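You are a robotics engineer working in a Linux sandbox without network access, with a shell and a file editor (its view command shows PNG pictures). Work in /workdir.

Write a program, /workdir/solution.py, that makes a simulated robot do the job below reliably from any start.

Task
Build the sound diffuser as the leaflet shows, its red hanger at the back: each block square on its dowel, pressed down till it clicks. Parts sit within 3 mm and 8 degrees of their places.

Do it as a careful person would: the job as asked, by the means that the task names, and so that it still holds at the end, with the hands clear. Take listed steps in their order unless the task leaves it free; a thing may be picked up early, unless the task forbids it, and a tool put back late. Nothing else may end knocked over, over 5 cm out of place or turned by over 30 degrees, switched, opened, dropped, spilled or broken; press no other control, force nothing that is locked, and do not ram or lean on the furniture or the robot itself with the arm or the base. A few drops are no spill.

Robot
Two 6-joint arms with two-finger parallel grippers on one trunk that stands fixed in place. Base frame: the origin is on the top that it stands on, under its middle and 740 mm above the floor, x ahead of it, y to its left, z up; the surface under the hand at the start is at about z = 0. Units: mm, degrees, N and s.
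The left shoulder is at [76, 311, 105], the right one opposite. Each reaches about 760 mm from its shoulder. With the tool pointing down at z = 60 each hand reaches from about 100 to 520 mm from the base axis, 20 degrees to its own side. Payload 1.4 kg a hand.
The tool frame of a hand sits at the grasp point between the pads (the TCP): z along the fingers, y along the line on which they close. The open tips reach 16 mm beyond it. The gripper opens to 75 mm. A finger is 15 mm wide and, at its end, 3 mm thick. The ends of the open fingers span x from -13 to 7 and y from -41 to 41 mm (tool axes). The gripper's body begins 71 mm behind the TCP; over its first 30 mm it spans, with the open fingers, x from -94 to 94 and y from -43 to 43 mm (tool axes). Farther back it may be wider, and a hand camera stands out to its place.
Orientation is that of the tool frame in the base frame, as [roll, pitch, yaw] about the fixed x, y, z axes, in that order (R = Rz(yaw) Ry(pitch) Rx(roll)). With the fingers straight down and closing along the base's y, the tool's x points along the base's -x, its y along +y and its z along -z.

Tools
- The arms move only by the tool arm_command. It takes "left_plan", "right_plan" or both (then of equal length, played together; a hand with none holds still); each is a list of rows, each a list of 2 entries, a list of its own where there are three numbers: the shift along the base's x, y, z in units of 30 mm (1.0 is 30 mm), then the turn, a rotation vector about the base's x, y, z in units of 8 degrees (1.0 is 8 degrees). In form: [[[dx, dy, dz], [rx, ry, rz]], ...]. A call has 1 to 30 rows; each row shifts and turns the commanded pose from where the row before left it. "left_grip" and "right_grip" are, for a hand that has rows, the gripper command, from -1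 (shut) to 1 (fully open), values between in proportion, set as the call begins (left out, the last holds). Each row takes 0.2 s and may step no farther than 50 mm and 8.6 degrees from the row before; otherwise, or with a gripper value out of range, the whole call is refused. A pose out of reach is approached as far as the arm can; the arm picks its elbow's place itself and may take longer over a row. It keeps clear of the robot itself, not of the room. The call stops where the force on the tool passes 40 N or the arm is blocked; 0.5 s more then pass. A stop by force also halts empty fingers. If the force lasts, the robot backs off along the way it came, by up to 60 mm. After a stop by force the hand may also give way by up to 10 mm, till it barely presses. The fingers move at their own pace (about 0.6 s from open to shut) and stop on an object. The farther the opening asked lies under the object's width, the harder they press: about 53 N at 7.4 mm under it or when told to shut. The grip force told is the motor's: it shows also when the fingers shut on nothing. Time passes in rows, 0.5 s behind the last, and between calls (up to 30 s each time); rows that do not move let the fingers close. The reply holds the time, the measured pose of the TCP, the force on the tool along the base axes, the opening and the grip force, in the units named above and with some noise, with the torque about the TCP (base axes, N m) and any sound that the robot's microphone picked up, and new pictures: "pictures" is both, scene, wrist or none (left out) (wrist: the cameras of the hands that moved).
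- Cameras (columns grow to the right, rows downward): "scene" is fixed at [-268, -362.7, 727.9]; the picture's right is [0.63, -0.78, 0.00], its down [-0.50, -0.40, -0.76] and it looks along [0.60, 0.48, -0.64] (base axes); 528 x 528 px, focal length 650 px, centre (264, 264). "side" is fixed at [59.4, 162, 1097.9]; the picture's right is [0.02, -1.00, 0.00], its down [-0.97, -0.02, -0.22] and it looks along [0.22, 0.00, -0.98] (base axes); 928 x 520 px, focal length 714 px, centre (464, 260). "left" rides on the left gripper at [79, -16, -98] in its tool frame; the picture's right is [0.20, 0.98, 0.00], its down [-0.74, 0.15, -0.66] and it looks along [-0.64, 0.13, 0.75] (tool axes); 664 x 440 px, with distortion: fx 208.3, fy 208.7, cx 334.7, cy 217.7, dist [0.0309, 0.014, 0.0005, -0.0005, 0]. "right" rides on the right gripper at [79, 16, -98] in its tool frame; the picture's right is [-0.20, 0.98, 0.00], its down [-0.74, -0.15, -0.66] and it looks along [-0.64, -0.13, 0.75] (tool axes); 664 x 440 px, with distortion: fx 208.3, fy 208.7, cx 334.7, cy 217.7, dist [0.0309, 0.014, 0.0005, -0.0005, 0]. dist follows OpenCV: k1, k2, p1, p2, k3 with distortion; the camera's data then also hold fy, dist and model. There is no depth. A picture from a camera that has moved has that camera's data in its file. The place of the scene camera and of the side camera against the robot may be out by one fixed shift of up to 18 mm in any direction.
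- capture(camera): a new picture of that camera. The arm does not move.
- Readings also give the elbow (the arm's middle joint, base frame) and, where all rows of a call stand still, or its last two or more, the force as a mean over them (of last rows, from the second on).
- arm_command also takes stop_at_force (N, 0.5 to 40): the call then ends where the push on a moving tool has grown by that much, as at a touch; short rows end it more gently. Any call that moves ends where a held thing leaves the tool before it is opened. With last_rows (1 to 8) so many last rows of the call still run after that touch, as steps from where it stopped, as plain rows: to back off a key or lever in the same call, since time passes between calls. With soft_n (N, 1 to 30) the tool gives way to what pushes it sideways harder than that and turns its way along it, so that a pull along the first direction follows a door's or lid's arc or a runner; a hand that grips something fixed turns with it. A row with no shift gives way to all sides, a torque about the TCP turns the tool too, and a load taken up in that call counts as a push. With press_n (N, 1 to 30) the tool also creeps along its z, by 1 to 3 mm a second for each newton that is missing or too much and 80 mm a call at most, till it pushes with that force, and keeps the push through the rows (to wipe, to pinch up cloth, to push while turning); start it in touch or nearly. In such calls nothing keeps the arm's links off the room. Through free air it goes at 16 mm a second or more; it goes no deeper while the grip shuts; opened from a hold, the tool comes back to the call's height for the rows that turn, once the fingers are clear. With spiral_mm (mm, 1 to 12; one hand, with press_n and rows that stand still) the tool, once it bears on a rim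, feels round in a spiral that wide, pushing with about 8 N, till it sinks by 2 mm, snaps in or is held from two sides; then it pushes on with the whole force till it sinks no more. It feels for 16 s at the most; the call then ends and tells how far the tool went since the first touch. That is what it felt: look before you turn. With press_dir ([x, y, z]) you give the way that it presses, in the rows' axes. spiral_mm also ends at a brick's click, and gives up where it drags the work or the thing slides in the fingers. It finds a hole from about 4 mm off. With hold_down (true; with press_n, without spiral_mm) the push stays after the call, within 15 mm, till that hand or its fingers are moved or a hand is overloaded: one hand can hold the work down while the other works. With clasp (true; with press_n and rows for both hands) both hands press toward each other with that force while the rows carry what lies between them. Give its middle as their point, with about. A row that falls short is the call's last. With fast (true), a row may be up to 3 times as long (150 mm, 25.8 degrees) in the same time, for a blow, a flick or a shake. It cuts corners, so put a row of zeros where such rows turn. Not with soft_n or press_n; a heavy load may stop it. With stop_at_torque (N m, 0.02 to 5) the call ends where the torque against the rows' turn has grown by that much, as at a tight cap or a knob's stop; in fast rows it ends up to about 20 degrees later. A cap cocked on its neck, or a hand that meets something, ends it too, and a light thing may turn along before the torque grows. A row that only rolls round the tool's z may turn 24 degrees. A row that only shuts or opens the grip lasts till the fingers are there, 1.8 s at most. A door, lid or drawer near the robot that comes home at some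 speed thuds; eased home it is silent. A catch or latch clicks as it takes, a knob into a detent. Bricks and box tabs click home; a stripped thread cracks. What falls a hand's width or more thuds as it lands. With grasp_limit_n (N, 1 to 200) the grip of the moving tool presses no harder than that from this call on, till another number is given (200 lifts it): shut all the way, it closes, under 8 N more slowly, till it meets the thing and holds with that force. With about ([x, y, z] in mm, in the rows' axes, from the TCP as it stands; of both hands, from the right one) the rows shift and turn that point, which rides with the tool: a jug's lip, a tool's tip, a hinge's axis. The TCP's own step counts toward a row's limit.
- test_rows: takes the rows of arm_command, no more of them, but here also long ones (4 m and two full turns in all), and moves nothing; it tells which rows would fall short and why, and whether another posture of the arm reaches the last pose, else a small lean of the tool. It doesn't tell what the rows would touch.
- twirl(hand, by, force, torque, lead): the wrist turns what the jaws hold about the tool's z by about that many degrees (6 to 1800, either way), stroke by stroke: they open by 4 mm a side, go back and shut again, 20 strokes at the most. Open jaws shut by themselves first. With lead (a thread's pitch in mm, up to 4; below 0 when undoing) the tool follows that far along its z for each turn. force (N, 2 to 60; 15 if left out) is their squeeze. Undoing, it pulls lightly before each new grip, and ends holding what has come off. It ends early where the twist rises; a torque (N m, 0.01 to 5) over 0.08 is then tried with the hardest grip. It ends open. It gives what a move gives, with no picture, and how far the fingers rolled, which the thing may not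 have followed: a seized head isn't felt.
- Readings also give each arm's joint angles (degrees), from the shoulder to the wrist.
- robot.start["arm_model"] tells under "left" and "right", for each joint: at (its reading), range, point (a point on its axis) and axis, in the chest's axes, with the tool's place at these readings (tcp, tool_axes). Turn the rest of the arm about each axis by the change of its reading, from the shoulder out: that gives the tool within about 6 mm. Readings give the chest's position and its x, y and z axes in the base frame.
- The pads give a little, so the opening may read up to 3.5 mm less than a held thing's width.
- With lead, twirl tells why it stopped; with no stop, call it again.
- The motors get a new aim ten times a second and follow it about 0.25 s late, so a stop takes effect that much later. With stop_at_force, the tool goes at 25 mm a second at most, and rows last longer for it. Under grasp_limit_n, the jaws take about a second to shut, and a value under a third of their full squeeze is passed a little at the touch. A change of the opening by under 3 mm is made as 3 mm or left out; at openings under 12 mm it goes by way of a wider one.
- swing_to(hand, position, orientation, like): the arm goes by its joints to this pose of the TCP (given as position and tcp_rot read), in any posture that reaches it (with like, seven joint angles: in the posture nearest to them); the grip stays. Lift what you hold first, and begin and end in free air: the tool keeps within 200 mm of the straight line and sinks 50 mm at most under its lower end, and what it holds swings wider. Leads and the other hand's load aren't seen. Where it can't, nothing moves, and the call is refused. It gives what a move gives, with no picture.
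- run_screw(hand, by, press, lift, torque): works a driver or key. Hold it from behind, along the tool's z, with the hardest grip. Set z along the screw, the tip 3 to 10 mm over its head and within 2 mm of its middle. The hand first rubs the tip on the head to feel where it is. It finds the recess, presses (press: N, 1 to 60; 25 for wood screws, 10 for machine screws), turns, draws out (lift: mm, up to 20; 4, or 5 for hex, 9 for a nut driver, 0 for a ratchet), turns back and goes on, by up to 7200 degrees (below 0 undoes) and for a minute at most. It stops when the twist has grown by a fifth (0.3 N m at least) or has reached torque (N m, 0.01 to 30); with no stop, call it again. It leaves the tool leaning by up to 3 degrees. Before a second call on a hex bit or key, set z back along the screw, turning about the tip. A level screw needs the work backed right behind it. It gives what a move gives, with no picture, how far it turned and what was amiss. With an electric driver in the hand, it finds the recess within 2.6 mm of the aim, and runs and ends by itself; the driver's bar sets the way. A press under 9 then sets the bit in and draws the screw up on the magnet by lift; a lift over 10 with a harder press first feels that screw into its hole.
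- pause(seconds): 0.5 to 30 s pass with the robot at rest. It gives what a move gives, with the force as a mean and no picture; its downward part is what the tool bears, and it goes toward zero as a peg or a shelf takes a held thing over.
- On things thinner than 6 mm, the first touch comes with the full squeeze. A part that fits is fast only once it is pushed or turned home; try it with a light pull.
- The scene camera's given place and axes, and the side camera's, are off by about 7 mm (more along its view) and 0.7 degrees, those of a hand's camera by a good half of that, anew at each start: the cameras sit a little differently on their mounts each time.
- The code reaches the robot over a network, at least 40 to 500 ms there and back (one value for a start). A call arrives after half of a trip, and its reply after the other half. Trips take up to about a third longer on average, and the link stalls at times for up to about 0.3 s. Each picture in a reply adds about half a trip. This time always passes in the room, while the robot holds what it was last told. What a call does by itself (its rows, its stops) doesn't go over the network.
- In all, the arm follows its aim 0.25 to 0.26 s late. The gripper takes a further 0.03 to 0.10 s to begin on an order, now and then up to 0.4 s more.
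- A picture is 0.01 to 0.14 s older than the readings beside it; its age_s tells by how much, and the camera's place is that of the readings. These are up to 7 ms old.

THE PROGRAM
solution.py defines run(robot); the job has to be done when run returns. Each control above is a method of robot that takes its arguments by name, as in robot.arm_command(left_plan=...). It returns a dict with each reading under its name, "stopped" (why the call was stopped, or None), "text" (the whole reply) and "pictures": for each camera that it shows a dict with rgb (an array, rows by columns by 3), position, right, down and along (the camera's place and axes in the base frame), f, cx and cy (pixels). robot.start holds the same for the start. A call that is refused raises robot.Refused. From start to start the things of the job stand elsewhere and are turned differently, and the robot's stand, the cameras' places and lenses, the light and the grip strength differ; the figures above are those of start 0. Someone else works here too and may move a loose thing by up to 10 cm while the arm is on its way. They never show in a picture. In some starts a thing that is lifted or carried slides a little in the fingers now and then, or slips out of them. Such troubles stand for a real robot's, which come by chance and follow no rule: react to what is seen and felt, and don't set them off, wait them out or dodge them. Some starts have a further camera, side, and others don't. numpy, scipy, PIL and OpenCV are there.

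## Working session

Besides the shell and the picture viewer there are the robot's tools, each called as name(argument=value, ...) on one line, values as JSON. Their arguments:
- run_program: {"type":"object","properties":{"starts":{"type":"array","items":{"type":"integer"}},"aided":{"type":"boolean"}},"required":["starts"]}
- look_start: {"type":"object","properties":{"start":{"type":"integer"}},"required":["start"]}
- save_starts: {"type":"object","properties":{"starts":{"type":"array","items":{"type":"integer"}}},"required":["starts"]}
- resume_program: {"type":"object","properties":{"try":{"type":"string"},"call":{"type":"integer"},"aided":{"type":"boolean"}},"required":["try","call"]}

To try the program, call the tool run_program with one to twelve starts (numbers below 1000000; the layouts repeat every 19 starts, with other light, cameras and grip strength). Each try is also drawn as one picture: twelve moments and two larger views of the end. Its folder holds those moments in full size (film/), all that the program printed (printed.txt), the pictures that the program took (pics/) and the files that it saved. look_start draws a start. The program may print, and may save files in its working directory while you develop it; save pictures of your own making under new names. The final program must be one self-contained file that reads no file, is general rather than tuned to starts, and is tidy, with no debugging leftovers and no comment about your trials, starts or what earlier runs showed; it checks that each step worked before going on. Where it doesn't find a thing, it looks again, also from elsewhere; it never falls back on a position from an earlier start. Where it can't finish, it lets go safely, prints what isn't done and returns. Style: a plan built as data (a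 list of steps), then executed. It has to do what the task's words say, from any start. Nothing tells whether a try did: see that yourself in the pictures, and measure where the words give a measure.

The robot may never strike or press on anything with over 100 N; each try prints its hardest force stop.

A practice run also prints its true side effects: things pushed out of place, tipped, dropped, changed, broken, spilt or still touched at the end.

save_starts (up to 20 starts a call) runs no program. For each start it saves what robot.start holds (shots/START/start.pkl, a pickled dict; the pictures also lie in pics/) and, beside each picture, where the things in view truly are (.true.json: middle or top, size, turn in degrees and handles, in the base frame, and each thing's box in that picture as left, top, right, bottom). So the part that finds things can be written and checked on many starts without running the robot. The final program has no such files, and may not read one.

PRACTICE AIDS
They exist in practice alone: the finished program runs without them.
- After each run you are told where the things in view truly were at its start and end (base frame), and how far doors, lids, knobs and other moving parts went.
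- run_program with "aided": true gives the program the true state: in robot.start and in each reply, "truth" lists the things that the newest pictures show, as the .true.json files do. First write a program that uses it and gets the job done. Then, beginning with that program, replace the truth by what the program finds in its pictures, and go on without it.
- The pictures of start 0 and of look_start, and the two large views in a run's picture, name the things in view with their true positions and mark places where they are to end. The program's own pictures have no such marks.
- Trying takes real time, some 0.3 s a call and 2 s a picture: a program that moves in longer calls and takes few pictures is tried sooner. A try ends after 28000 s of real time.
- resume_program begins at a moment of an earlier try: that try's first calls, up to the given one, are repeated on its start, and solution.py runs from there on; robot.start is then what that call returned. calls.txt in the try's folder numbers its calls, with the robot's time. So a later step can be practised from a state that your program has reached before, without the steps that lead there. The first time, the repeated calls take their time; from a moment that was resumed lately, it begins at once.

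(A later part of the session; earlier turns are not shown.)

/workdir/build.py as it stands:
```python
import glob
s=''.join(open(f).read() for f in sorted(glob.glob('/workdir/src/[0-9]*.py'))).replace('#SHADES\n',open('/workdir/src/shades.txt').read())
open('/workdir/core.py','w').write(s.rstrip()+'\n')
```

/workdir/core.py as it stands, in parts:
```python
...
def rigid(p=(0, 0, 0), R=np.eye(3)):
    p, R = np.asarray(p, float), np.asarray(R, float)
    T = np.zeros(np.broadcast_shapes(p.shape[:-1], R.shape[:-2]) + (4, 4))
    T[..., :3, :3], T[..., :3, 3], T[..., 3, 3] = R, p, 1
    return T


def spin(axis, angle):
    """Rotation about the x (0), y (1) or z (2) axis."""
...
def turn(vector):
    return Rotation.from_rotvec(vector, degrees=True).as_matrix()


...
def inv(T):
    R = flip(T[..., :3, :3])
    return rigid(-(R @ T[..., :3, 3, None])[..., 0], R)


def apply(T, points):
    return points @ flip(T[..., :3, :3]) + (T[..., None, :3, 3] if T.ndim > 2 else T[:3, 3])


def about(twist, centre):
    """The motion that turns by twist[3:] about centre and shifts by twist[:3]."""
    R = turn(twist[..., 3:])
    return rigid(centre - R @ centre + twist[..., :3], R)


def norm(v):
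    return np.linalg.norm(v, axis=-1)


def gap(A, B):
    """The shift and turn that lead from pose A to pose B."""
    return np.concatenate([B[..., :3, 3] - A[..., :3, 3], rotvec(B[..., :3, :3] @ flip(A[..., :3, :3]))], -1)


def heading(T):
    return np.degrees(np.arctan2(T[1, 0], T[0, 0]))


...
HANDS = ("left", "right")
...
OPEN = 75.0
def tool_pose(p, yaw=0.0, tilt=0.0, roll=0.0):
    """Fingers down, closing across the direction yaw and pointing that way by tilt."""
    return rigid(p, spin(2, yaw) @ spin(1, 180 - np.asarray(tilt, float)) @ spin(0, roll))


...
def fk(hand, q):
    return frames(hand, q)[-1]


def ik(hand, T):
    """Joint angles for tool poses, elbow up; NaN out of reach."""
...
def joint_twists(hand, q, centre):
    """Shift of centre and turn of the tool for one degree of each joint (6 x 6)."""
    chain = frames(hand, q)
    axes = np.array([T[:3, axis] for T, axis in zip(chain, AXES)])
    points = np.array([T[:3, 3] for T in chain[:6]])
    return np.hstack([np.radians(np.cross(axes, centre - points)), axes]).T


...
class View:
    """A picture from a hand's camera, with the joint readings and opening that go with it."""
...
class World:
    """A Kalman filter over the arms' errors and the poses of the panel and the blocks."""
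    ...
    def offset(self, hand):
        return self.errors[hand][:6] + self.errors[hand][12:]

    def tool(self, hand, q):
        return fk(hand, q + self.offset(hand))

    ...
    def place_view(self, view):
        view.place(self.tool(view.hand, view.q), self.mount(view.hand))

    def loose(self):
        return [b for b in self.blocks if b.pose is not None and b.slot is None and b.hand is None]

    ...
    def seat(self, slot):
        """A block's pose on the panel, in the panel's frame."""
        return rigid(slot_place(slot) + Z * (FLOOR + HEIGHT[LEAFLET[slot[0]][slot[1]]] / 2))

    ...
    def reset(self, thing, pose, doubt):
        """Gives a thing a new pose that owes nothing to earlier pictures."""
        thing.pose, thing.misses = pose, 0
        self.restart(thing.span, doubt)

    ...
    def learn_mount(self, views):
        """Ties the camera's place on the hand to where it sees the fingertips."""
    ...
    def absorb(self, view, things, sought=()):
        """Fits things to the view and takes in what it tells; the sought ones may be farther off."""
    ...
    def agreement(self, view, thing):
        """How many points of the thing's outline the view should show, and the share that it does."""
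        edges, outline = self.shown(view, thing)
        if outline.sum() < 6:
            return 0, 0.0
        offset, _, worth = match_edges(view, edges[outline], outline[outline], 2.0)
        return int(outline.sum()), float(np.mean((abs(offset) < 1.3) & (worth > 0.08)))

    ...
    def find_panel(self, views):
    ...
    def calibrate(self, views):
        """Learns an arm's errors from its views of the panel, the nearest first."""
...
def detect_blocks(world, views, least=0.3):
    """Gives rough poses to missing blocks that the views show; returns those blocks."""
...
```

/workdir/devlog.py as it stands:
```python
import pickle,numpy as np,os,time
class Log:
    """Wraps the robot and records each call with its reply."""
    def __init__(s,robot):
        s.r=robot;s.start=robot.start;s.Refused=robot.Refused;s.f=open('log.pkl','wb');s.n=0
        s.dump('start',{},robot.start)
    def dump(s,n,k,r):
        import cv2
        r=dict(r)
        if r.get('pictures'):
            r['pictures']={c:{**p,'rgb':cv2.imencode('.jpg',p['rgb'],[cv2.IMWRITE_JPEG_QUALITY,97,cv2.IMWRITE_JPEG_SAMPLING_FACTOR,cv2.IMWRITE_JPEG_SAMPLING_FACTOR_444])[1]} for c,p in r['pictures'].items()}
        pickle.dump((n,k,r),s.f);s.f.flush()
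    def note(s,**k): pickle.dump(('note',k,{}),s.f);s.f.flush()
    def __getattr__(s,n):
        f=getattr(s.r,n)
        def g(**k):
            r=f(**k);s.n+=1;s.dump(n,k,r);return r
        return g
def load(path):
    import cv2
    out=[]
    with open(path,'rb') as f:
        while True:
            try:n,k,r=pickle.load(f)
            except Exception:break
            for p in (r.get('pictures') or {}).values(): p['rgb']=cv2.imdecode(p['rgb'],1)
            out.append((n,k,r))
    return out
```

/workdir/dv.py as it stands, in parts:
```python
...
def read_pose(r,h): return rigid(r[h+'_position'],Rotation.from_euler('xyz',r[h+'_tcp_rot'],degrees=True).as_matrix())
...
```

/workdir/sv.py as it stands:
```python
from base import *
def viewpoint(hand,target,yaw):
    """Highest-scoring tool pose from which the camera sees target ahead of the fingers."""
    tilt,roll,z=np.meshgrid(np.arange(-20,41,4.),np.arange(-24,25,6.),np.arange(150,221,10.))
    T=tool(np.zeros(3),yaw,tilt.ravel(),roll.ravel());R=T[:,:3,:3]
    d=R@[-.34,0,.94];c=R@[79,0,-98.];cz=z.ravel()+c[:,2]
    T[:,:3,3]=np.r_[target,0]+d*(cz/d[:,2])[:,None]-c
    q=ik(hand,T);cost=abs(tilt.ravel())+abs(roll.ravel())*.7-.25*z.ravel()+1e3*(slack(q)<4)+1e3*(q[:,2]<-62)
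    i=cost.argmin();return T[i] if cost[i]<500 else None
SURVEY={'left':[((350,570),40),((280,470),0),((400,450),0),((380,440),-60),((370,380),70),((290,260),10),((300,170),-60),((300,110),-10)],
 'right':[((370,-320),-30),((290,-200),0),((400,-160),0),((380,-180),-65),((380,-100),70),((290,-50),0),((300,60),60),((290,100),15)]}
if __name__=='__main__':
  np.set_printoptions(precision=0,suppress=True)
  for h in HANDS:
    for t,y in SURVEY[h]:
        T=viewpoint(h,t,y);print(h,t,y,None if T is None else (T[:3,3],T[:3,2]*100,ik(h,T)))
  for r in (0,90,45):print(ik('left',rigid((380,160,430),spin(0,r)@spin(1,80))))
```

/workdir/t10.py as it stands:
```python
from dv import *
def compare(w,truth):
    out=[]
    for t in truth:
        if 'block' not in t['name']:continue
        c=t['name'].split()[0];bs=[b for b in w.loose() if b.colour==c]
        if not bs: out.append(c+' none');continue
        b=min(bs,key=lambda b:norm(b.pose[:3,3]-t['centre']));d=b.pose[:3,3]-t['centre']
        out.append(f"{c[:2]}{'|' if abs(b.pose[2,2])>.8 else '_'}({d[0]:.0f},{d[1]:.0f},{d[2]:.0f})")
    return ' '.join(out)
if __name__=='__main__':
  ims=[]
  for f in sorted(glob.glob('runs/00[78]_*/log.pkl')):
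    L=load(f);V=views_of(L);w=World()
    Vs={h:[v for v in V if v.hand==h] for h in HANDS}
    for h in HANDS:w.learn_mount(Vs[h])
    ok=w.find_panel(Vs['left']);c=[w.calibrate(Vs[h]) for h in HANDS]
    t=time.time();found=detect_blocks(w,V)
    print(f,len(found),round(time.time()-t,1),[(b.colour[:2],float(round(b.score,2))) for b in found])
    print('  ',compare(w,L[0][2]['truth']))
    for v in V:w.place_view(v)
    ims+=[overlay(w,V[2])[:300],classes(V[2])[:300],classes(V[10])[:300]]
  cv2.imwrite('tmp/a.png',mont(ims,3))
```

View /workdir/tmp/a.png

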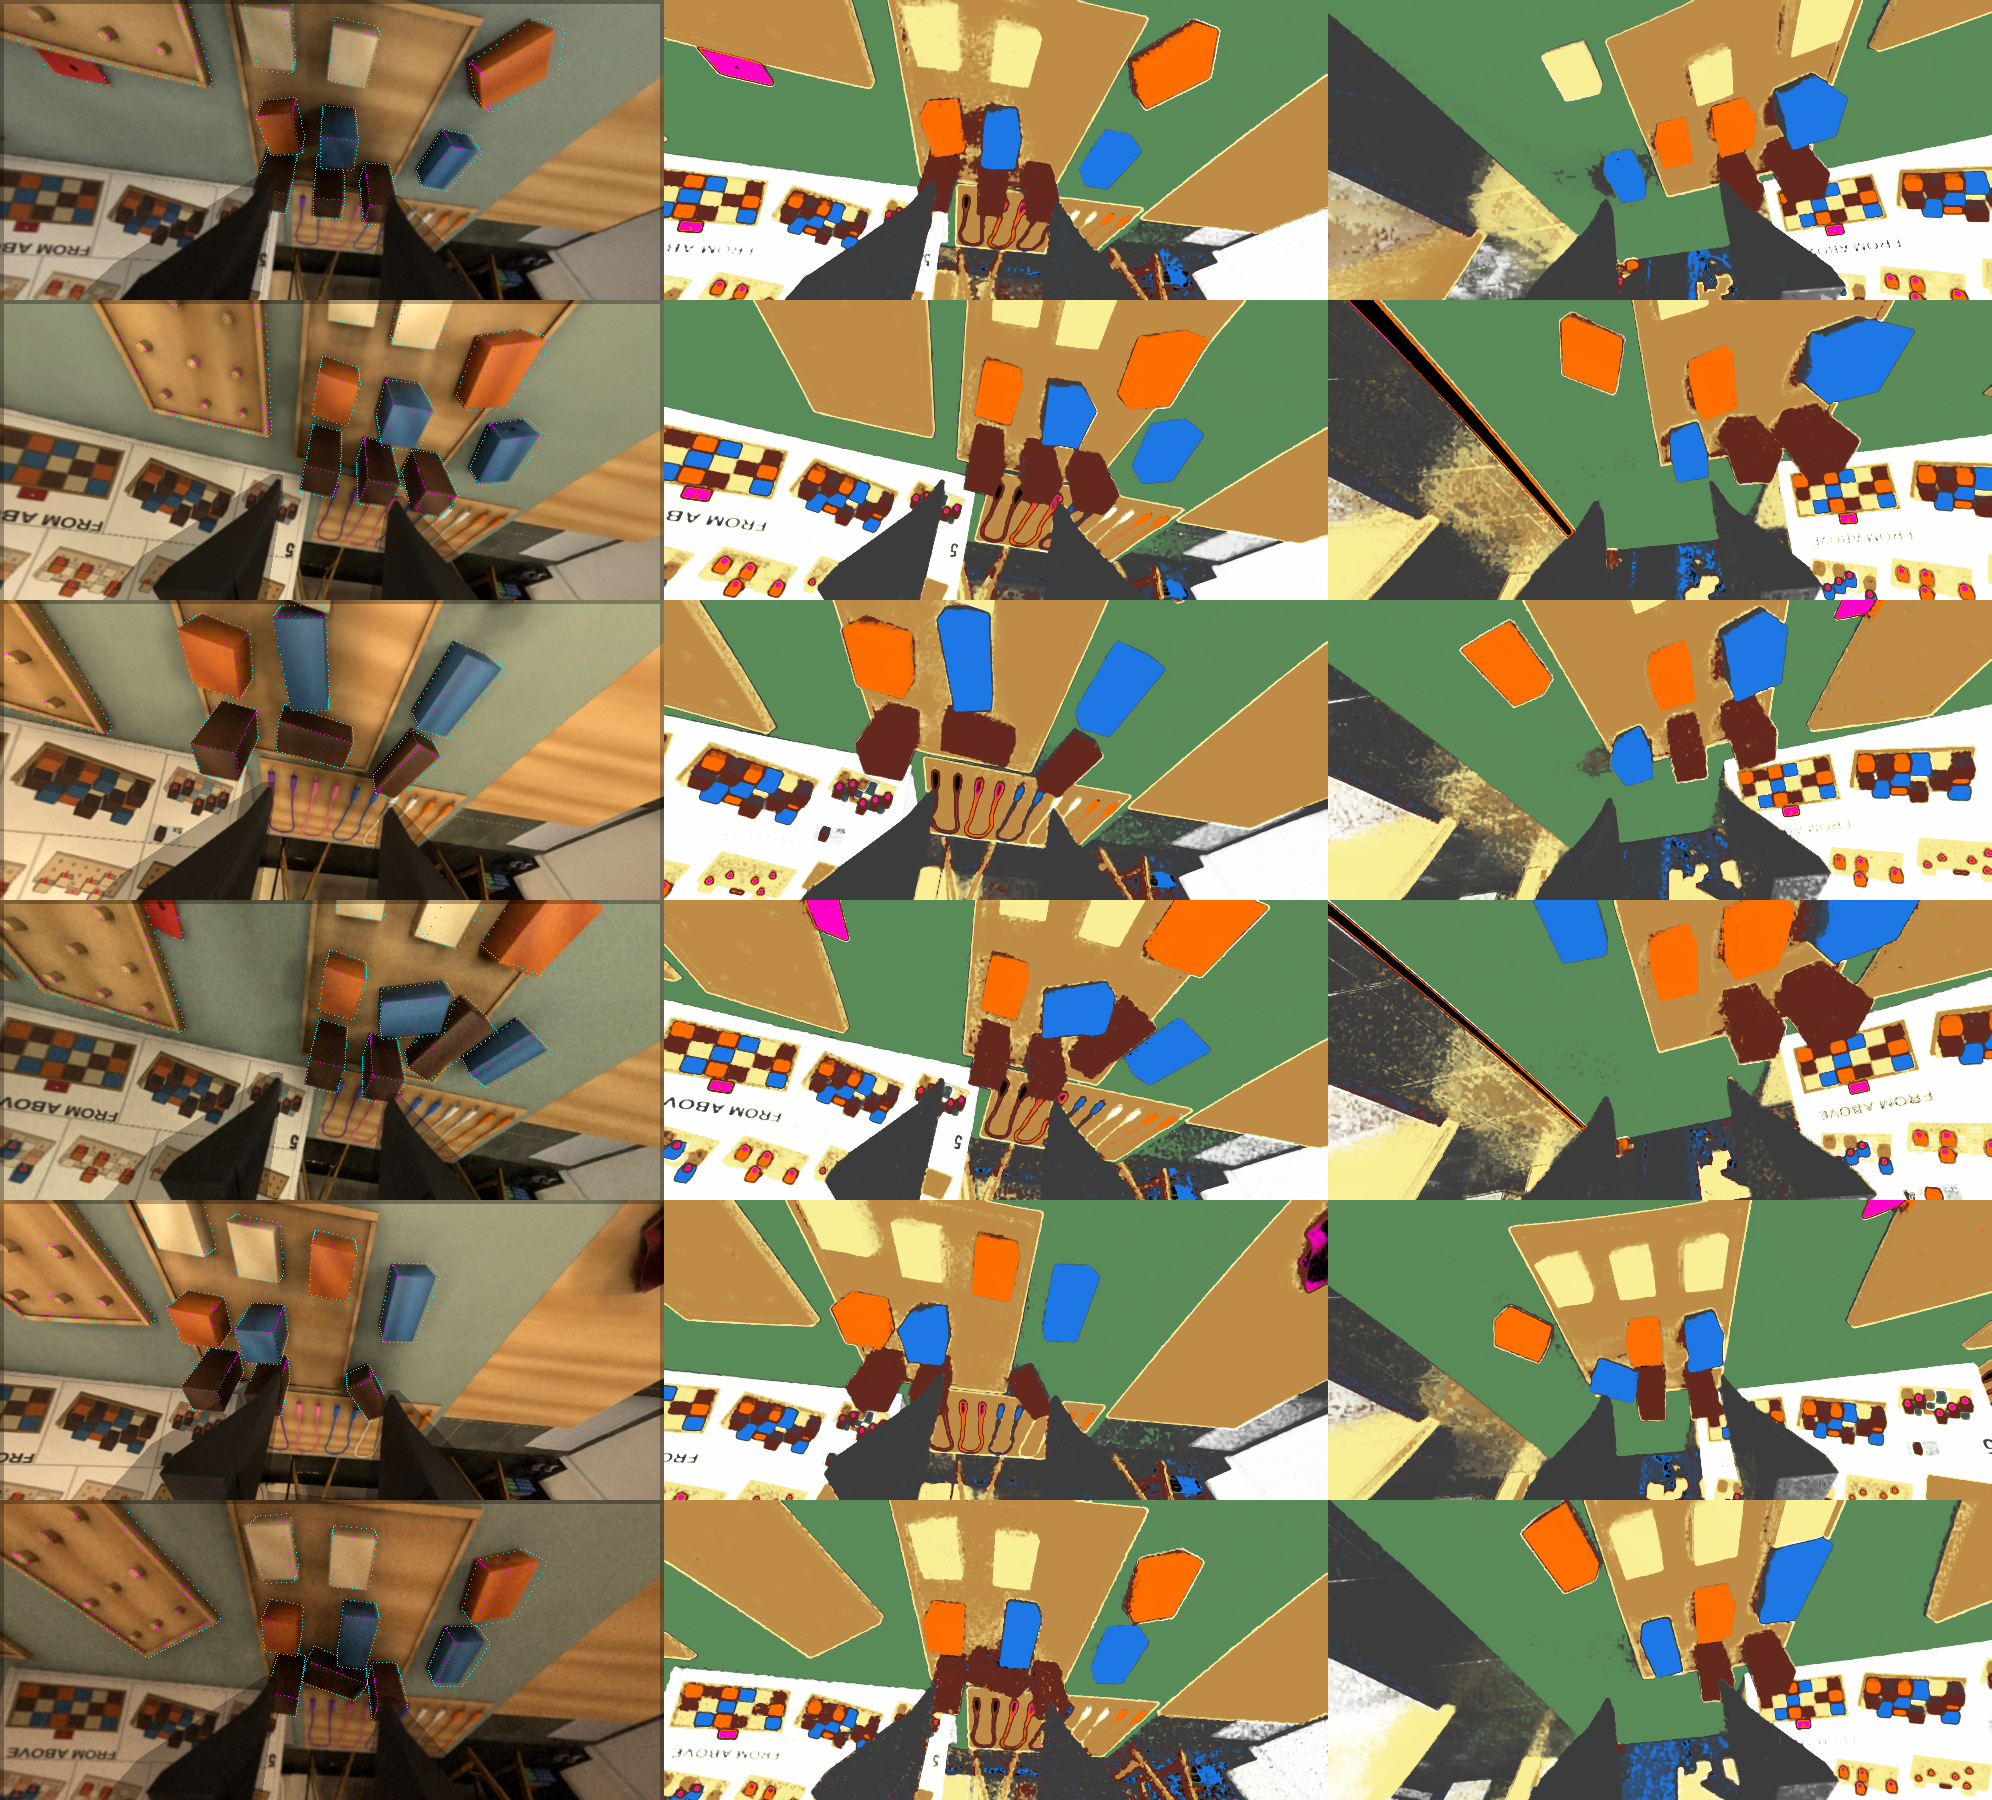

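```bash
cd /workdir
cat > t12.py <<'E'
from dv import *
np.set_printoptions(precision=2)
for f in sorted(glob.glob('runs/008_*/log.pkl'))[:4]:
    L=load(f);aim={h:read_pose(L[0][2],h) for h in HANDS};A={h:[] for h in HANDS};last={h:ik(h,aim[h]) for h in HANDS}
    for n,k,r in L[1:]:
        if n!='arm_command':continue
        for h in HANDS:
            if h+'_plan' not in k:continue
            for d,w in k[h+'_plan']:aim[h]=rigid(aim[h][:3,3]+np.array(d)*30,turn(np.array(w)*8)@aim[h][:3,:3])
            T=read_pose(r,h);q=ik(h,T);J=joint_twists(h,q,T[:3,3])
            tau=np.degrees(J[:3].T@r[h+'_wrist_force'])/1000+J[3:].T@r[h+'_ft_torque']
            A[h].append(np.r_[ik(h,aim[h])-q,tau,q-last[h]]);last[h]=q
    for h in HANDS:
        a=np.array(A[h]);out=[]
        for j in range(6):
            p=np.polyfit(a[:,j],a[:,6+j],1);out.append((p[0],p[1],np.std(np.polyval(p,a[:,j])-a[:,6+j]),np.std(a[:,6+j])))
        print(f,h,len(a));print(np.array(out).T)
print(np.array(A['left'])[:16])
E
python3 t12.py
```

```text
runs/008_start1/log.pkl left 30
[[-0.31  0.2  -0.62 -0.4  -0.06 -0.08]
 [ 0.01  0.02 -0.17  0.07 -0.01  0.01]
 [ 0.15  0.13  0.18  0.26  0.11  0.04]
 [ 0.18  0.21  0.51  0.36  0.12  0.06]]
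runs/008_start1/log.pkl right 10
[[-0.13  0.2  -0.72  0.2   0.02 -0.02]
 [-0.17  0.06 -0.04 -0.02 -0.08 -0.01]
 [ 0.12  0.16  0.27  0.39  0.06  0.04]
 [ 0.12  0.23  0.58  0.4   0.06  0.04]]
runs/008_start14/log.pkl left 30
[[-0.13  0.07 -0.65 -0.39 -0.08 -0.07]
 [-0.05  0.06  0.    0.   -0.02 -0.  ]
 [ 0.12  0.2   0.23  0.31  0.07  0.04]
 [ 0.13  0.21  0.52  0.4   0.08  0.06]]
runs/008_start14/log.pkl right 10
[[-0.55  0.34 -0.83 -0.07  0.02 -0.02]
 [ 0.05  0.18 -0.09 -0.04  0.02  0.01]
 [ 0.1   0.1   0.28  0.43  0.1   0.04]
 [ 0.16  0.3   0.66  0.43  0.1   0.04]]
runs/008_start16/log.pkl left 30
[[-0.11  0.2  -0.61 -0.34 -0.   -0.07]
 [-0.05  0.06 -0.05  0.03 -0.03  0.  ]
 [ 0.14  0.14  0.25  0.29  0.09  0.04]
 [ 0.14  0.21  0.52  0.35  0.09  0.06]]
runs/008_start16/log.pkl right 10
[[-0.23  0.32 -0.75 -0.51  0.03 -0.02]
 [-0.04  0.06 -0.17  0.05 -0.01 -0.01]
 [ 0.23  0.18  0.29  0.28  0.14  0.04]
 [ 0.25  0.29  0.6   0.4   0.14  0.04]]
runs/008_start4/log.pkl left 30
[[-0.16  0.18 -0.72 -0.48 -0.05 -0.08]
 [ 0.01  0.07 -0.09 -0.02  0.    0.01]
 [ 0.13  0.11  0.23  0.29  0.09  0.06]
 [ 0.14  0.18  0.53  0.39  0.09  0.07]]
runs/008_start4/log.pkl right 10
[[-0.02  0.17 -0.57 -0.01  0.02 -0.03]
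 [ 0.02  0.15  0.18  0.07  0.02  0.01]
 [ 0.14  0.16  0.22  0.31  0.08  0.05]
 [ 0.14  0.21  0.46  0.31  0.08  0.05]]
[[  -0.18   -0.22   -0.45   -0.13    0.84   -0.18    0.01    0.04   -0.17   -0.16   -0.01    0.03   -0.21   -7.3    -0.4    -0.1     0.     -0.  ]
 [   0.11   -1.18    0.53    0.86   -0.3     0.4     0.16   -0.27   -0.49   -0.29    0.13   -0.01   44.77  -14.66    3.31    2.38   -0.13    4.32]
 [  -0.22    0.44    0.76    0.38    0.33    0.79    0.02    0.04    0.12    0.06   -0.02   -0.02   -9.54    3.19    9.36    2.06    0.51   29.9 ]
 [  -0.3     0.72   -0.8     0.38   -0.54   -0.36    0.17    0.18    0.36    0.19    0.11    0.02   -5.32    0.92  -10.14   -0.04   -4.89   -4.78]
 [  -0.33   -0.95    0.63   -0.76    0.78    0.73   -0.3    -0.08   -0.42   -0.3    -0.09    0.06   -9.11   -7.23    7.98   -0.64    6.56   50.52]
 [   0.37   -0.87    0.73    0.42   -0.82   -0.66   -0.09   -0.32   -0.82   -0.48   -0.15   -0.08    5.79   -0.23    2.23    0.09   -9.16 -122.97]
 [  -0.14   -0.78    0.66    0.37    0.76    0.86    0.17    0.01   -0.4    -0.35    0.06   -0.03  -33.34   -1.1     9.31    0.2     7.05   25.26]
 [  -0.18    0.51   -0.62    0.32    0.68    0.72    0.16    0.17    0.68    0.44    0.07   -0.01  -23.73    6.81   -7.14    0.38    0.08   46.37]
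 [  -0.4     0.87   -0.85    0.15    0.96   -0.4     0.2     0.28    0.65    0.36    0.15    0.04   -6.56    1.09   -4.28   -0.29    1.6   -55.6 ]
 [   0.     -0.81    0.52   -0.49   -0.7     0.39    0.01   -0.04   -0.55   -0.41   -0.05   -0.05   79.41  -11.51   10.83    0.26   -1.23   38.92]
 [  -0.08    0.83   -0.8    -0.89    0.75   -0.56   -0.1     0.41    0.56    0.22   -0.04    0.03  -70.63    8.19   -0.57  -15.83    6.78  -38.89]
 [  -0.12    1.12   -1.12   -0.47   -0.69   -0.57   -0.19    0.07    0.4     0.37   -0.07    0.04   -3.96    3.72   -3.68   -4.42   -2.56   -3.99]
 [   0.43   -1.06    0.75    0.52    0.78    0.78    0.02   -0.27   -0.64   -0.41   -0.05   -0.01    3.45   -1.82    2.14    3.01    2.53    2.65]
 [   0.46   -1.      0.55    0.68    0.85    0.59    0.02    0.     -0.64   -0.62   -0.02   -0.11    0.47   -0.56    0.69    0.35    0.43    0.69]
 [   0.48   -0.55    0.3     0.64    0.71    0.48   -0.15   -0.16   -0.68   -0.56   -0.15   -0.12    0.48   -0.95    0.75    0.54    0.64    0.61]
 [   0.47   -0.64    0.09    0.79    0.87    0.32   -0.17   -0.03   -0.47   -0.42   -0.16   -0.1     0.22   -0.11    0.41    0.05    0.04    0.36]]
```

```bash
cd /workdir && cat truth.py; python3 - <<'E'
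import pickle,glob,json,numpy as np
for s in range(19):
    T={}
    for f in glob.glob(f'shots/{s}/pics/*.true.json'):
        d=json.load(open(f))
        for t in (d if isinstance(d,list) else d.get('things',d.get('truth'))):T[t['name']+str(t['centre'])]=t
    P=[t for t in T.values() if 'panel' in t['name']][0]
    ys=sorted(t['centre'][1] for t in T.values() if 'block' in t['name'] and t['tilt']==0)
    a=np.radians(P['yaw']+90);c=np.array(P['centre'][:2])-14*np.array([np.cos(a),np.sin(a)])
    print(s,c.round(),'turn',(P['yaw']+90+180)%360-180,'inner blocks y',max(y for y in ys if y<180),min(y for y in ys if y>180),'others',{t['name'] for t in T.values() if 'diffuser' not in t['name']})
E
cat runs/008_start7/calls.txt | head -5; ls runs/008_start7
```

```text
import json,glob
def truth(s):
    d={}
    for f in glob.glob(f'shots/{s}/pics/*.true.json'):
        for t in json.load(open(f))['things']:
            d[(t['name'],tuple(t['centre']))]=t
    return list(d.values())
0 [280. 184.] turn 0.0 inner blocks y -12.0 391.0 others set()
1 [266. 294.] turn -89.0 inner blocks y 19.0 441.0 others set()
2 [296. 220.] turn -89.0 inner blocks y -31.0 391.0 others set()
3 [281. 224.] turn -106.0 inner blocks y 4.0 391.0 others set()
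4 [268. 127.] turn -82.0 inner blocks y -119.0 291.0 others set()
5 [347. 209.] turn -116.0 inner blocks y -31.0 391.0 others set()
6 [343.  39.] turn 104.0 inner blocks y -123.0 291.0 others set()
7 [295. 177.] turn 120.0 inner blocks y -31.0 391.0 others set()
8 [226. 139.] turn -7.0 inner blocks y -71.0 341.0 others set()
9 [297.  79.] turn 14.0 inner blocks y -131.0 291.0 others set()
10 [278.  57.] turn 89.0 inner blocks y -81.0 291.0 others set()
11 [326. 246.] turn 101.0 inner blocks y 37.0 441.0 others set()
12 [339. 165.] turn 127.0 inner blocks y -31.0 391.0 others set()
13 [311. 247.] turn 71.0 inner blocks y 39.0 441.0 others set()
14 [306. 120.] turn -97.0 inner blocks y -66.0 341.0 others set()
15 [267.  69.] turn 66.0 inner blocks y -118.0 291.0 others set()
16 [299. 173.] turn 86.0 inner blocks y 19.0 441.0 others set()
17 [327. 144.] turn -72.0 inner blocks y -81.0 341.0 others set()
18 [303. 168.] turn 60.0 inner blocks y -31.0 391.0 others set()
1 1.4 s arm_command
2 3.8 s arm_command
3 6.2 s arm_command
4 7.9 s arm_command
5 10.7 s arm_command
calls.txt
film
film.png
log.pkl
pics
printed.txt
solution.py
```

```bash
cd /workdir && cat > src/5_arm.py <<'E'
# ---------------------------------------------------------------------------------- moving an arm

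BAND = np.array([0.3, 0.9, 0.75, 0.55, 0.72, 0.55])  # how far friction lets each joint trail its aim
STILL = [[0, 0, 0], [0, 0, 0]]


def straight(A, B, count=12):
    """Poses on the straight way from A to B."""
    return about(np.linspace(0, 1, count + 1)[:, None] * gap(A, B), A[:3, 3]) @ A


def raised(T, height):
    return rigid(Z * height) @ T


def densify(stops, step=1.5):
    """Joint angles at small steps through the given ones."""
    return np.vstack([stops[:1]] + [np.linspace(a, b, 2 + int(abs(b - a).max() / step))[1:]
                                    for a, b in zip(stops, stops[1:])])


class Arm:
    """One arm. It takes and tells true poses, and keeps count of the aim that its rows have set."""

    def __init__(self, robot, world, hand):
        self.robot, self.world, self.hand = robot, world, hand
        self.note(robot.start)
        self.aim = self.q.copy()
        self.white = None

    def note(self, reply):
        angles = Rotation.from_euler("xyz", reply[self.hand + "_tcp_rot"], degrees=True)
        self.q = ik(self.hand, rigid(reply[self.hand + "_position"], angles.as_matrix()))
        self.width = reply[self.hand + "_gripper_width"]
        self.reply = reply

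    @property
    def joints(self):
        return self.q + self.world.offset(self.hand)

    @property
    def pose(self):
        return self.world.tool(self.hand, self.q)

    def command(self, aims=(), rest=2, width=None, **options):
        poses = fk(self.hand, np.vstack([self.aim, *aims]))
        steps = gap(poses[:-1], poses[1:]) if len(aims) else ()
        rows = [[(s[:3] / 30).tolist(), (s[3:] / 8).tolist()] for s in steps] + [STILL] * rest
        if width is not None:
            options[self.hand + "_grip"] = float(np.clip(2 * width / OPEN - 1, -1, 1))
        for start in range(0, len(rows), 30):
            self.note(self.robot.arm_command(**{self.hand + "_plan": rows[start:start + 30]}, **options))
            if self.reply["stopped"]:
                self.aim = self.q.copy()
                return False
        if len(aims):
            self.aim = aims[-1].copy()
        return True

    def follow(self, stops, speed=36.0, rest=2, **options):
        """Goes through true joint angles, at speed mm a row, each aim leading by its joint's friction."""
        path = densify(np.vstack([self.q, np.array(stops) - self.world.offset(self.hand)]))
        poses = fk(self.hand, path)
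        steps = gap(poses[:-1], poses[1:])
        length = np.r_[0, np.cumsum(np.maximum(norm(steps[:, :3]) / speed, norm(steps[:, 3:]) / 6.0))]
        t = np.linspace(0, 1, int(1.2 * length[-1]) + 2)[1:]
        marks = (t - 0.2 * np.sin(2 * np.pi * t) / (2 * np.pi)) * length[-1]
        at, lead, aims = self.q, self.aim - self.q, []
        for q in np.transpose([np.interp(marks, length, joint) for joint in path.T]):
            moving = abs(q - at) > 0.08
            way = np.sign(q - at)
            lead = np.where(moving, way * np.clip(lead * way, BAND * np.where(lead * way > BAND / 3, 0.6, 1), BAND + 0.5), lead)
            at = np.where(moving, q, at)
            aims.append(at + lead)
        start = self.q
        done = self.command(aims, rest, **options)
        self.aim = self.q + np.clip(self.aim - self.q, -BAND - 0.6, BAND + 0.6)
        return done

    def glide(self, goal, speed=20.0, **options):
        """Goes straight to a true pose."""
        return self.follow(ik(self.hand, straight(self.pose, goal))[1:], speed, **options)

    def grip(self, width):
        self.command(width=width, rest=4)

    def look(self):
        picture = self.robot.capture(camera=self.hand)["pictures"][self.hand]
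        view = View(picture, self.hand, self.q, self.width, self.white)
        self.white = view.white
        self.world.place_view(view)
        return view
E
cat > devrun.py <<'E'
import sys
sys.path.insert(0,'/workdir')
from core import *
from devlog import Log
import sv
np.set_printoptions(precision=1,suppress=True,linewidth=200)
def truth_of(robot,name,near=None):
    T=[t for t in robot.capture(camera='left').get('truth',[]) if name in t['name']]
    return sorted(T,key=lambda t:0 if near is None else norm(np.array(t['centre'])-near))[:1]
def say(a,tag):
    r=a.reply;h=a.hand
    print(tag,'pose',a.pose[:3,3],'lead',a.aim-a.q,'F',r[h+'_wrist_force'],'M',r[h+'_ft_torque'],'w',a.width,r[h+'_grasp_force'],'stop',r['stopped'],{k:v for k,v in r.items() if not k.startswith(('left','right','chest')) and k not in('text','pictures','truth','stopped')})
def quick_survey(robot,w,a):
    a.glide(tool_pose(a.pose[:3,3]+(0,0,45),0,8));V=[]
    for t,y in sv.SURVEY[a.hand]:
        a.follow([ik(a.hand,sv.viewpoint(a.hand,t,y))],rest=3);V.append(a.look())
    w.learn_mount(V);assert w.find_panel(V);w.calibrate(V)
    detect_blocks(w,V,.45)
    for v in sorted(V,key=lambda v:norm(v.pose[:2,3]-w.panel.pose[:2,3])):w.absorb(v,[w.panel]+w.loose())
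    return V
def settle(a,goal,point=np.zeros(3),n=5):
    for i in range(n):
        e=gap(a.pose@rigid(point),goal@rigid(point));print('   settle',e,'dq',np.round(ik(a.hand,goal)-a.joints,2)*10)
        if norm(e[:3])<.7 and norm(e[3:])<.6:break
        a.follow([ik(a.hand,goal)],rest=3)
PAD=np.array([1.,0,10])
def grasp(tilt,z): return tool_pose(Z*z,0,tilt)@rigid(-PAD)
E
cat > solution.py <<'E'
import sys
sys.path.insert(0,'/workdir')
from devrun import *
def run(robot):
    robot=Log(robot);w=World();a=Arm(robot,w,'left');h='left'
    quick_survey(robot,w,a)
    print('panel',w.panel.pose[:3,3],heading(w.panel.pose))
    creams=sorted([b for b in w.loose() if b.colour=='cream' and b.pose[1,3]>300],key=lambda b:b.pose[1,3])
    for b,slot,mode in zip(creams,[(0,1),(1,2)],['spiral','press']):
        def pick_pose():
            C=[b.pose@rigid(R=spin(2,90*k))@grasp(20,6) for k in range(4)]
            return max(C,key=lambda T:T[0,2])
        a.follow([a.joints,ik(h,raised(pick_pose(),110)),ik(h,raised(pick_pose(),45))],rest=3,width=62)
        v=a.look();w.absorb(v,[w.panel]+w.loose());print('agree',w.agreement(v,b),b.pose[:3,3])
        settle(a,raised(pick_pose(),35));a.glide(pick_pose(),12);settle(a,pick_pose());say(a,'down')
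        a.grip(0);say(a,'shut')
        P=inv(a.pose)@b.pose;print('in hand',P[:3,3]);P[1,3]=0
        b.hand=h;w.reset(b,P,[1.5,.5,1.5,.7,2,.7])
        a.glide(raised(a.pose,70));say(a,'lifted')
        def seat_pose():
            S=w.panel.pose@w.seat(slot)
            return max([S@rigid(R=spin(2,90*k))@inv(b.pose) for k in range(4)],key=lambda T:T[0,2])
        a.follow([ik(h,raised(seat_pose(),70)),ik(h,raised(seat_pose(),28))],rest=3)
        v=a.look();w.absorb(v,[w.panel,b]+w.loose(),[b]);print('agree',w.agreement(v,b),w.agreement(v,w.panel),'in hand',b.pose[:3,3],gap(P,b.pose))
        foot=apply(b.pose,-Z*15)
        settle(a,raised(seat_pose(),17),foot)
        v=a.look();w.absorb(v,[w.panel,b]+w.loose());print('in hand',gap(P,b.pose));settle(a,raised(seat_pose(),17),foot)
        print('truth',truth_of(robot,'cream',(a.pose@b.pose)[:3,3]),(a.pose@b.pose)[:3,3],truth_of(robot,'panel'),apply(w.panel.pose,Y*14))
        def off(tag): say(a,tag);print('    off seat',gap(seat_pose()@rigid(foot),a.pose@rigid(foot)))
        for z in (11,7,3,-1):
            a.follow([ik(h,raised(seat_pose(),z))],8,rest=3);off(f'z{z}')
        a.look()
        if mode=='spiral':
            a.command(rest=3,press_n=25,press_dir=[0,0,-1],spiral_mm=5);off('spiral');print(a.reply['text'][-700:])
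        else:
            for f in (8,15,22,30):
                a.command(rest=10,press_n=f,press_dir=[0,0,-1]);off(f'press{f}')
            print(a.reply['text'][-500:])
        a.command(rest=3);off('rest');a.look()
        a.aim=a.q.copy()
        a.grip(56);off('open')
        goal=raised(a.pose,45);a.glide(goal);off('up');print('  up err',gap(goal,a.pose));a.look()
        print('truth',truth_of(robot,'cream',apply(w.panel.pose,w.seat(slot)[:3,3])),apply(w.panel.pose,w.seat(slot)[:3,3]))
        b.hand=None;b.slot=slot;b.pose=None
    def hold():
        C=[w.panel.pose@rigid(R=spin(2,180*k+90))@tool_pose(Z*12,0,10)@rigid((-2,0,-16)) for k in range(2)]
        return C
    a.glide(raised(a.pose,40))
E
python3 build.py && python3 -c "import solution"
```

```text
(no output)
```

run_program(starts=[0], aided=true)

```text
start 0: the program ran to its end; ended at 196 s after 118 calls; force stops 2, the hardest at 45 N; side effects: none; picture: runs/009_start0/film.png
truly, at the start (base frame, mm): diffuser panel middle [294.0, 184.0, 14.0], turned -90.0 degrees; brown diffuser block middle [439.0, 539.0, 51.0], turned -88.0 degrees; brown diffuser block middle [450.0, -12.0, 51.0], turned -82.0 degrees; brown diffuser block middle [439.0, 465.0, 51.0], turned -86.0 degrees; brown diffuser block middle [453.0, -86.0, 51.0], turned -92.0 degrees; brown diffuser block middle [439.0, 391.0, 51.0], turned -93.0 degrees; blue diffuser block middle [428.0, -252.0, 20.0], turned 0.0 degrees; blue diffuser block middle [391.0, 628.0, 20.0], turned -3.0 degrees; blue diffuser block middle [376.0, -15.0, 41.0], turned -83.0 degrees; blue diffuser block middle [365.0, 465.0, 41.0], turned -86.0 degrees; orange diffuser block middle [379.0, -89.0, 31.0], turned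 -88.0 degrees; orange diffuser block middle [375.0, 397.0, 26.0], turned 7.0 degrees; orange diffuser block middle [382.0, -163.0, 31.0], turned -91.0 degrees; orange diffuser block middle [278.0, 620.0, 20.0], turned 133.0 degrees; cream diffuser block middle [302.0, -18.0, 21.0], turned -89.0 degrees; cream diffuser block middle [291.0, 465.0, 21.0], turned -90.0 degrees
truly, at the end (base frame, mm): diffuser panel middle [294.0, 184.0, 14.0], turned -90.0 degrees; brown diffuser block middle [439.0, 539.0, 51.0], turned -88.0 degrees; brown diffuser block middle [450.0, -12.0, 51.0], turned -82.0 degrees; brown diffuser block middle [439.0, 465.0, 51.0], turned -86.0 degrees; brown diffuser block middle [453.0, -86.0, 51.0], turned -92.0 degrees; brown diffuser block middle [439.0, 391.0, 51.0], turned -93.0 degrees; blue diffuser block middle [428.0, -252.0, 20.0], turned 0.0 degrees; blue diffuser block middle [391.0, 628.0, 20.0], turned -3.0 degrees; blue diffuser block middle [376.0, -15.0, 41.0], turned -83.0 degrees; blue diffuser block middle [365.0, 465.0, 41.0], turned -86.0 degrees; orange diffuser block middle [379.0, -89.0, 31.0], turned -88.0 degrees; orange diffuser block middle [375.0, 397.0, 26.0], turned 7.0 degrees; orange diffuser block middle [382.0, -163.0, 31.0], turned -91.0 degrees; orange diffuser block middle [278.0, 620.0, 20.0], turned 133.0 degrees; cream diffuser block middle [302.0, -18.0, 21.0], turned -89.0 degrees; cream diffuser block middle [261.0, 207.0, 36.0], turned -96.0 degrees
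5 N (the readings are from after the stop); the commanded pose is now the measured one'}
    off seat [ 0.6  1.4 23.7 -0.2 -1.2 -0. ]
press8 pose [277.3 208.2  60.3] lead [ 0.   0.  -0.   0.   0.  -0.1] F [-2.2, 2.0, 9.8] M [0.01, 0.05, -0.01] w 38.9 53.1 stop None {'clock': 179.1, 'stops so far': '3, the hardest at 45 N'}
    off seat [ 0.5  1.3 23.7 -0.2 -1.2 -0.1]
press15 pose [277.3 208.2  60. ] lead [ 0.1  0.1 -0.1  0.2 -0.  -0.1] F [-2.6, 1.5, 15.8] M [0.07, 0.15, 0.01] w 38.9 52.6 stop None {'clock': 181.8, 'stops so far': '3, the hardest at 45 N'}
    off seat [ 0.6  1.3 23.4 -0.2 -1.3 -0.1]
press22 pose [276.8 208.2  57.6] lead [ 0.1  0.2 -0.8  0.8  0.  -0.1] F [-5.6, 2.2, 21.5] M [0.08, 0.18, 0.03] w 38.9 52.9 stop None {'clock': 184.7, 'stops so far': '3, the hardest at 45 N'}
    off seat [ 0.1  1.2 21.  -0.3 -1.4 -0.2]
press30 pose [276.  208.7  56.4] lead [ 0.1  0.4 -1.3  1.2 -0.1  0. ] F [-8.1, 3.7, 30.4] M [0.06, 0.22, 0.02] w 38.9 52.6 stop None {'clock': 187.4, 'stops so far': '3, the hardest at 45 N'}
    off seat [-0.6  1.8 19.8 -0.3 -1.5 -0.1]
p_rot: [179.6, -1.1, -179.5]
right_wrist_force: [0.5, -0.2, 0.6]
right_mean force: [-0.12, 0.03, 0.05]
right_ft_torque: [-0.03, -0.02, 0.01]
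right_gripper_width: 74.9
right_grasp_force: 0.0
right_joint angles: [0.5, 25.9, 0.0, 73.6, 81.6, 89.6, 0.0]
right_elbow: [195.2, -299.1, 342.1]
left joints allow a turn about the tool's z of: [150.0, -100.0]
chest position: [-0.1, -0.1, 105.1]
chest axes: [[1.0, 0.0, 0.0003], [0.0, 1.0, 0.0002], [-0.0003, -0.0002, 1.0]]
stops so far: 3, the hardest at 45 N
rest pose [276.  208.7  56.4] lead [ 0.1  0.4 -1.3  1.2 -0.1  0. ] F [-7.6, 3.3, 31.4] M [0.06, 0.22, 0.0] w 38.9 53.0 stop None {'clock': 188.8, 'stops so far': '3, the hardest at 45 N'}
    off seat [-0.6  1.8 19.8 -0.3 -1.5 -0.1]
open pose [272.  210.4  31. ] lead [-0.  -2.7 -3.8  4.6  0.  -0. ] F [-3.8, 0.2, 9.2] M [0.3, 0.05, 0.08] w 55.8 0.0 stop None {'clock': 191.0, 'stops so far': '3, the hardest at 45 N'}
    off seat [-5.4  3.8 -5.7  0.4  0.2 -0.1]
up pose [271.6 211.1  49.1] lead [-0.2 -1.5 -1.4  1.1  0.2 -0.2] F [-0.5, 0.4, -1.6] M [0.0, -0.01, -0.04] w 55.8 0.0 stop None {'clock': 192.9, 'stops so far': '3, the hardest at 45 N'}
    off seat [-6.   4.6 12.4  0.5  0.6 -0.1]
  up err [ -0.4   0.7 -26.9   0.1   0.4   0. ]
truth [{'name': 'cream diffuser block', 'centre': [261.0, 207.0, 36.0], 'size': [40.0, 40.0, 30.0], 'yaw': -96.0, 'tilt': 26, 'foot_top_z': [14.0, 59.0]}] [281.  206.5  25.1]
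```

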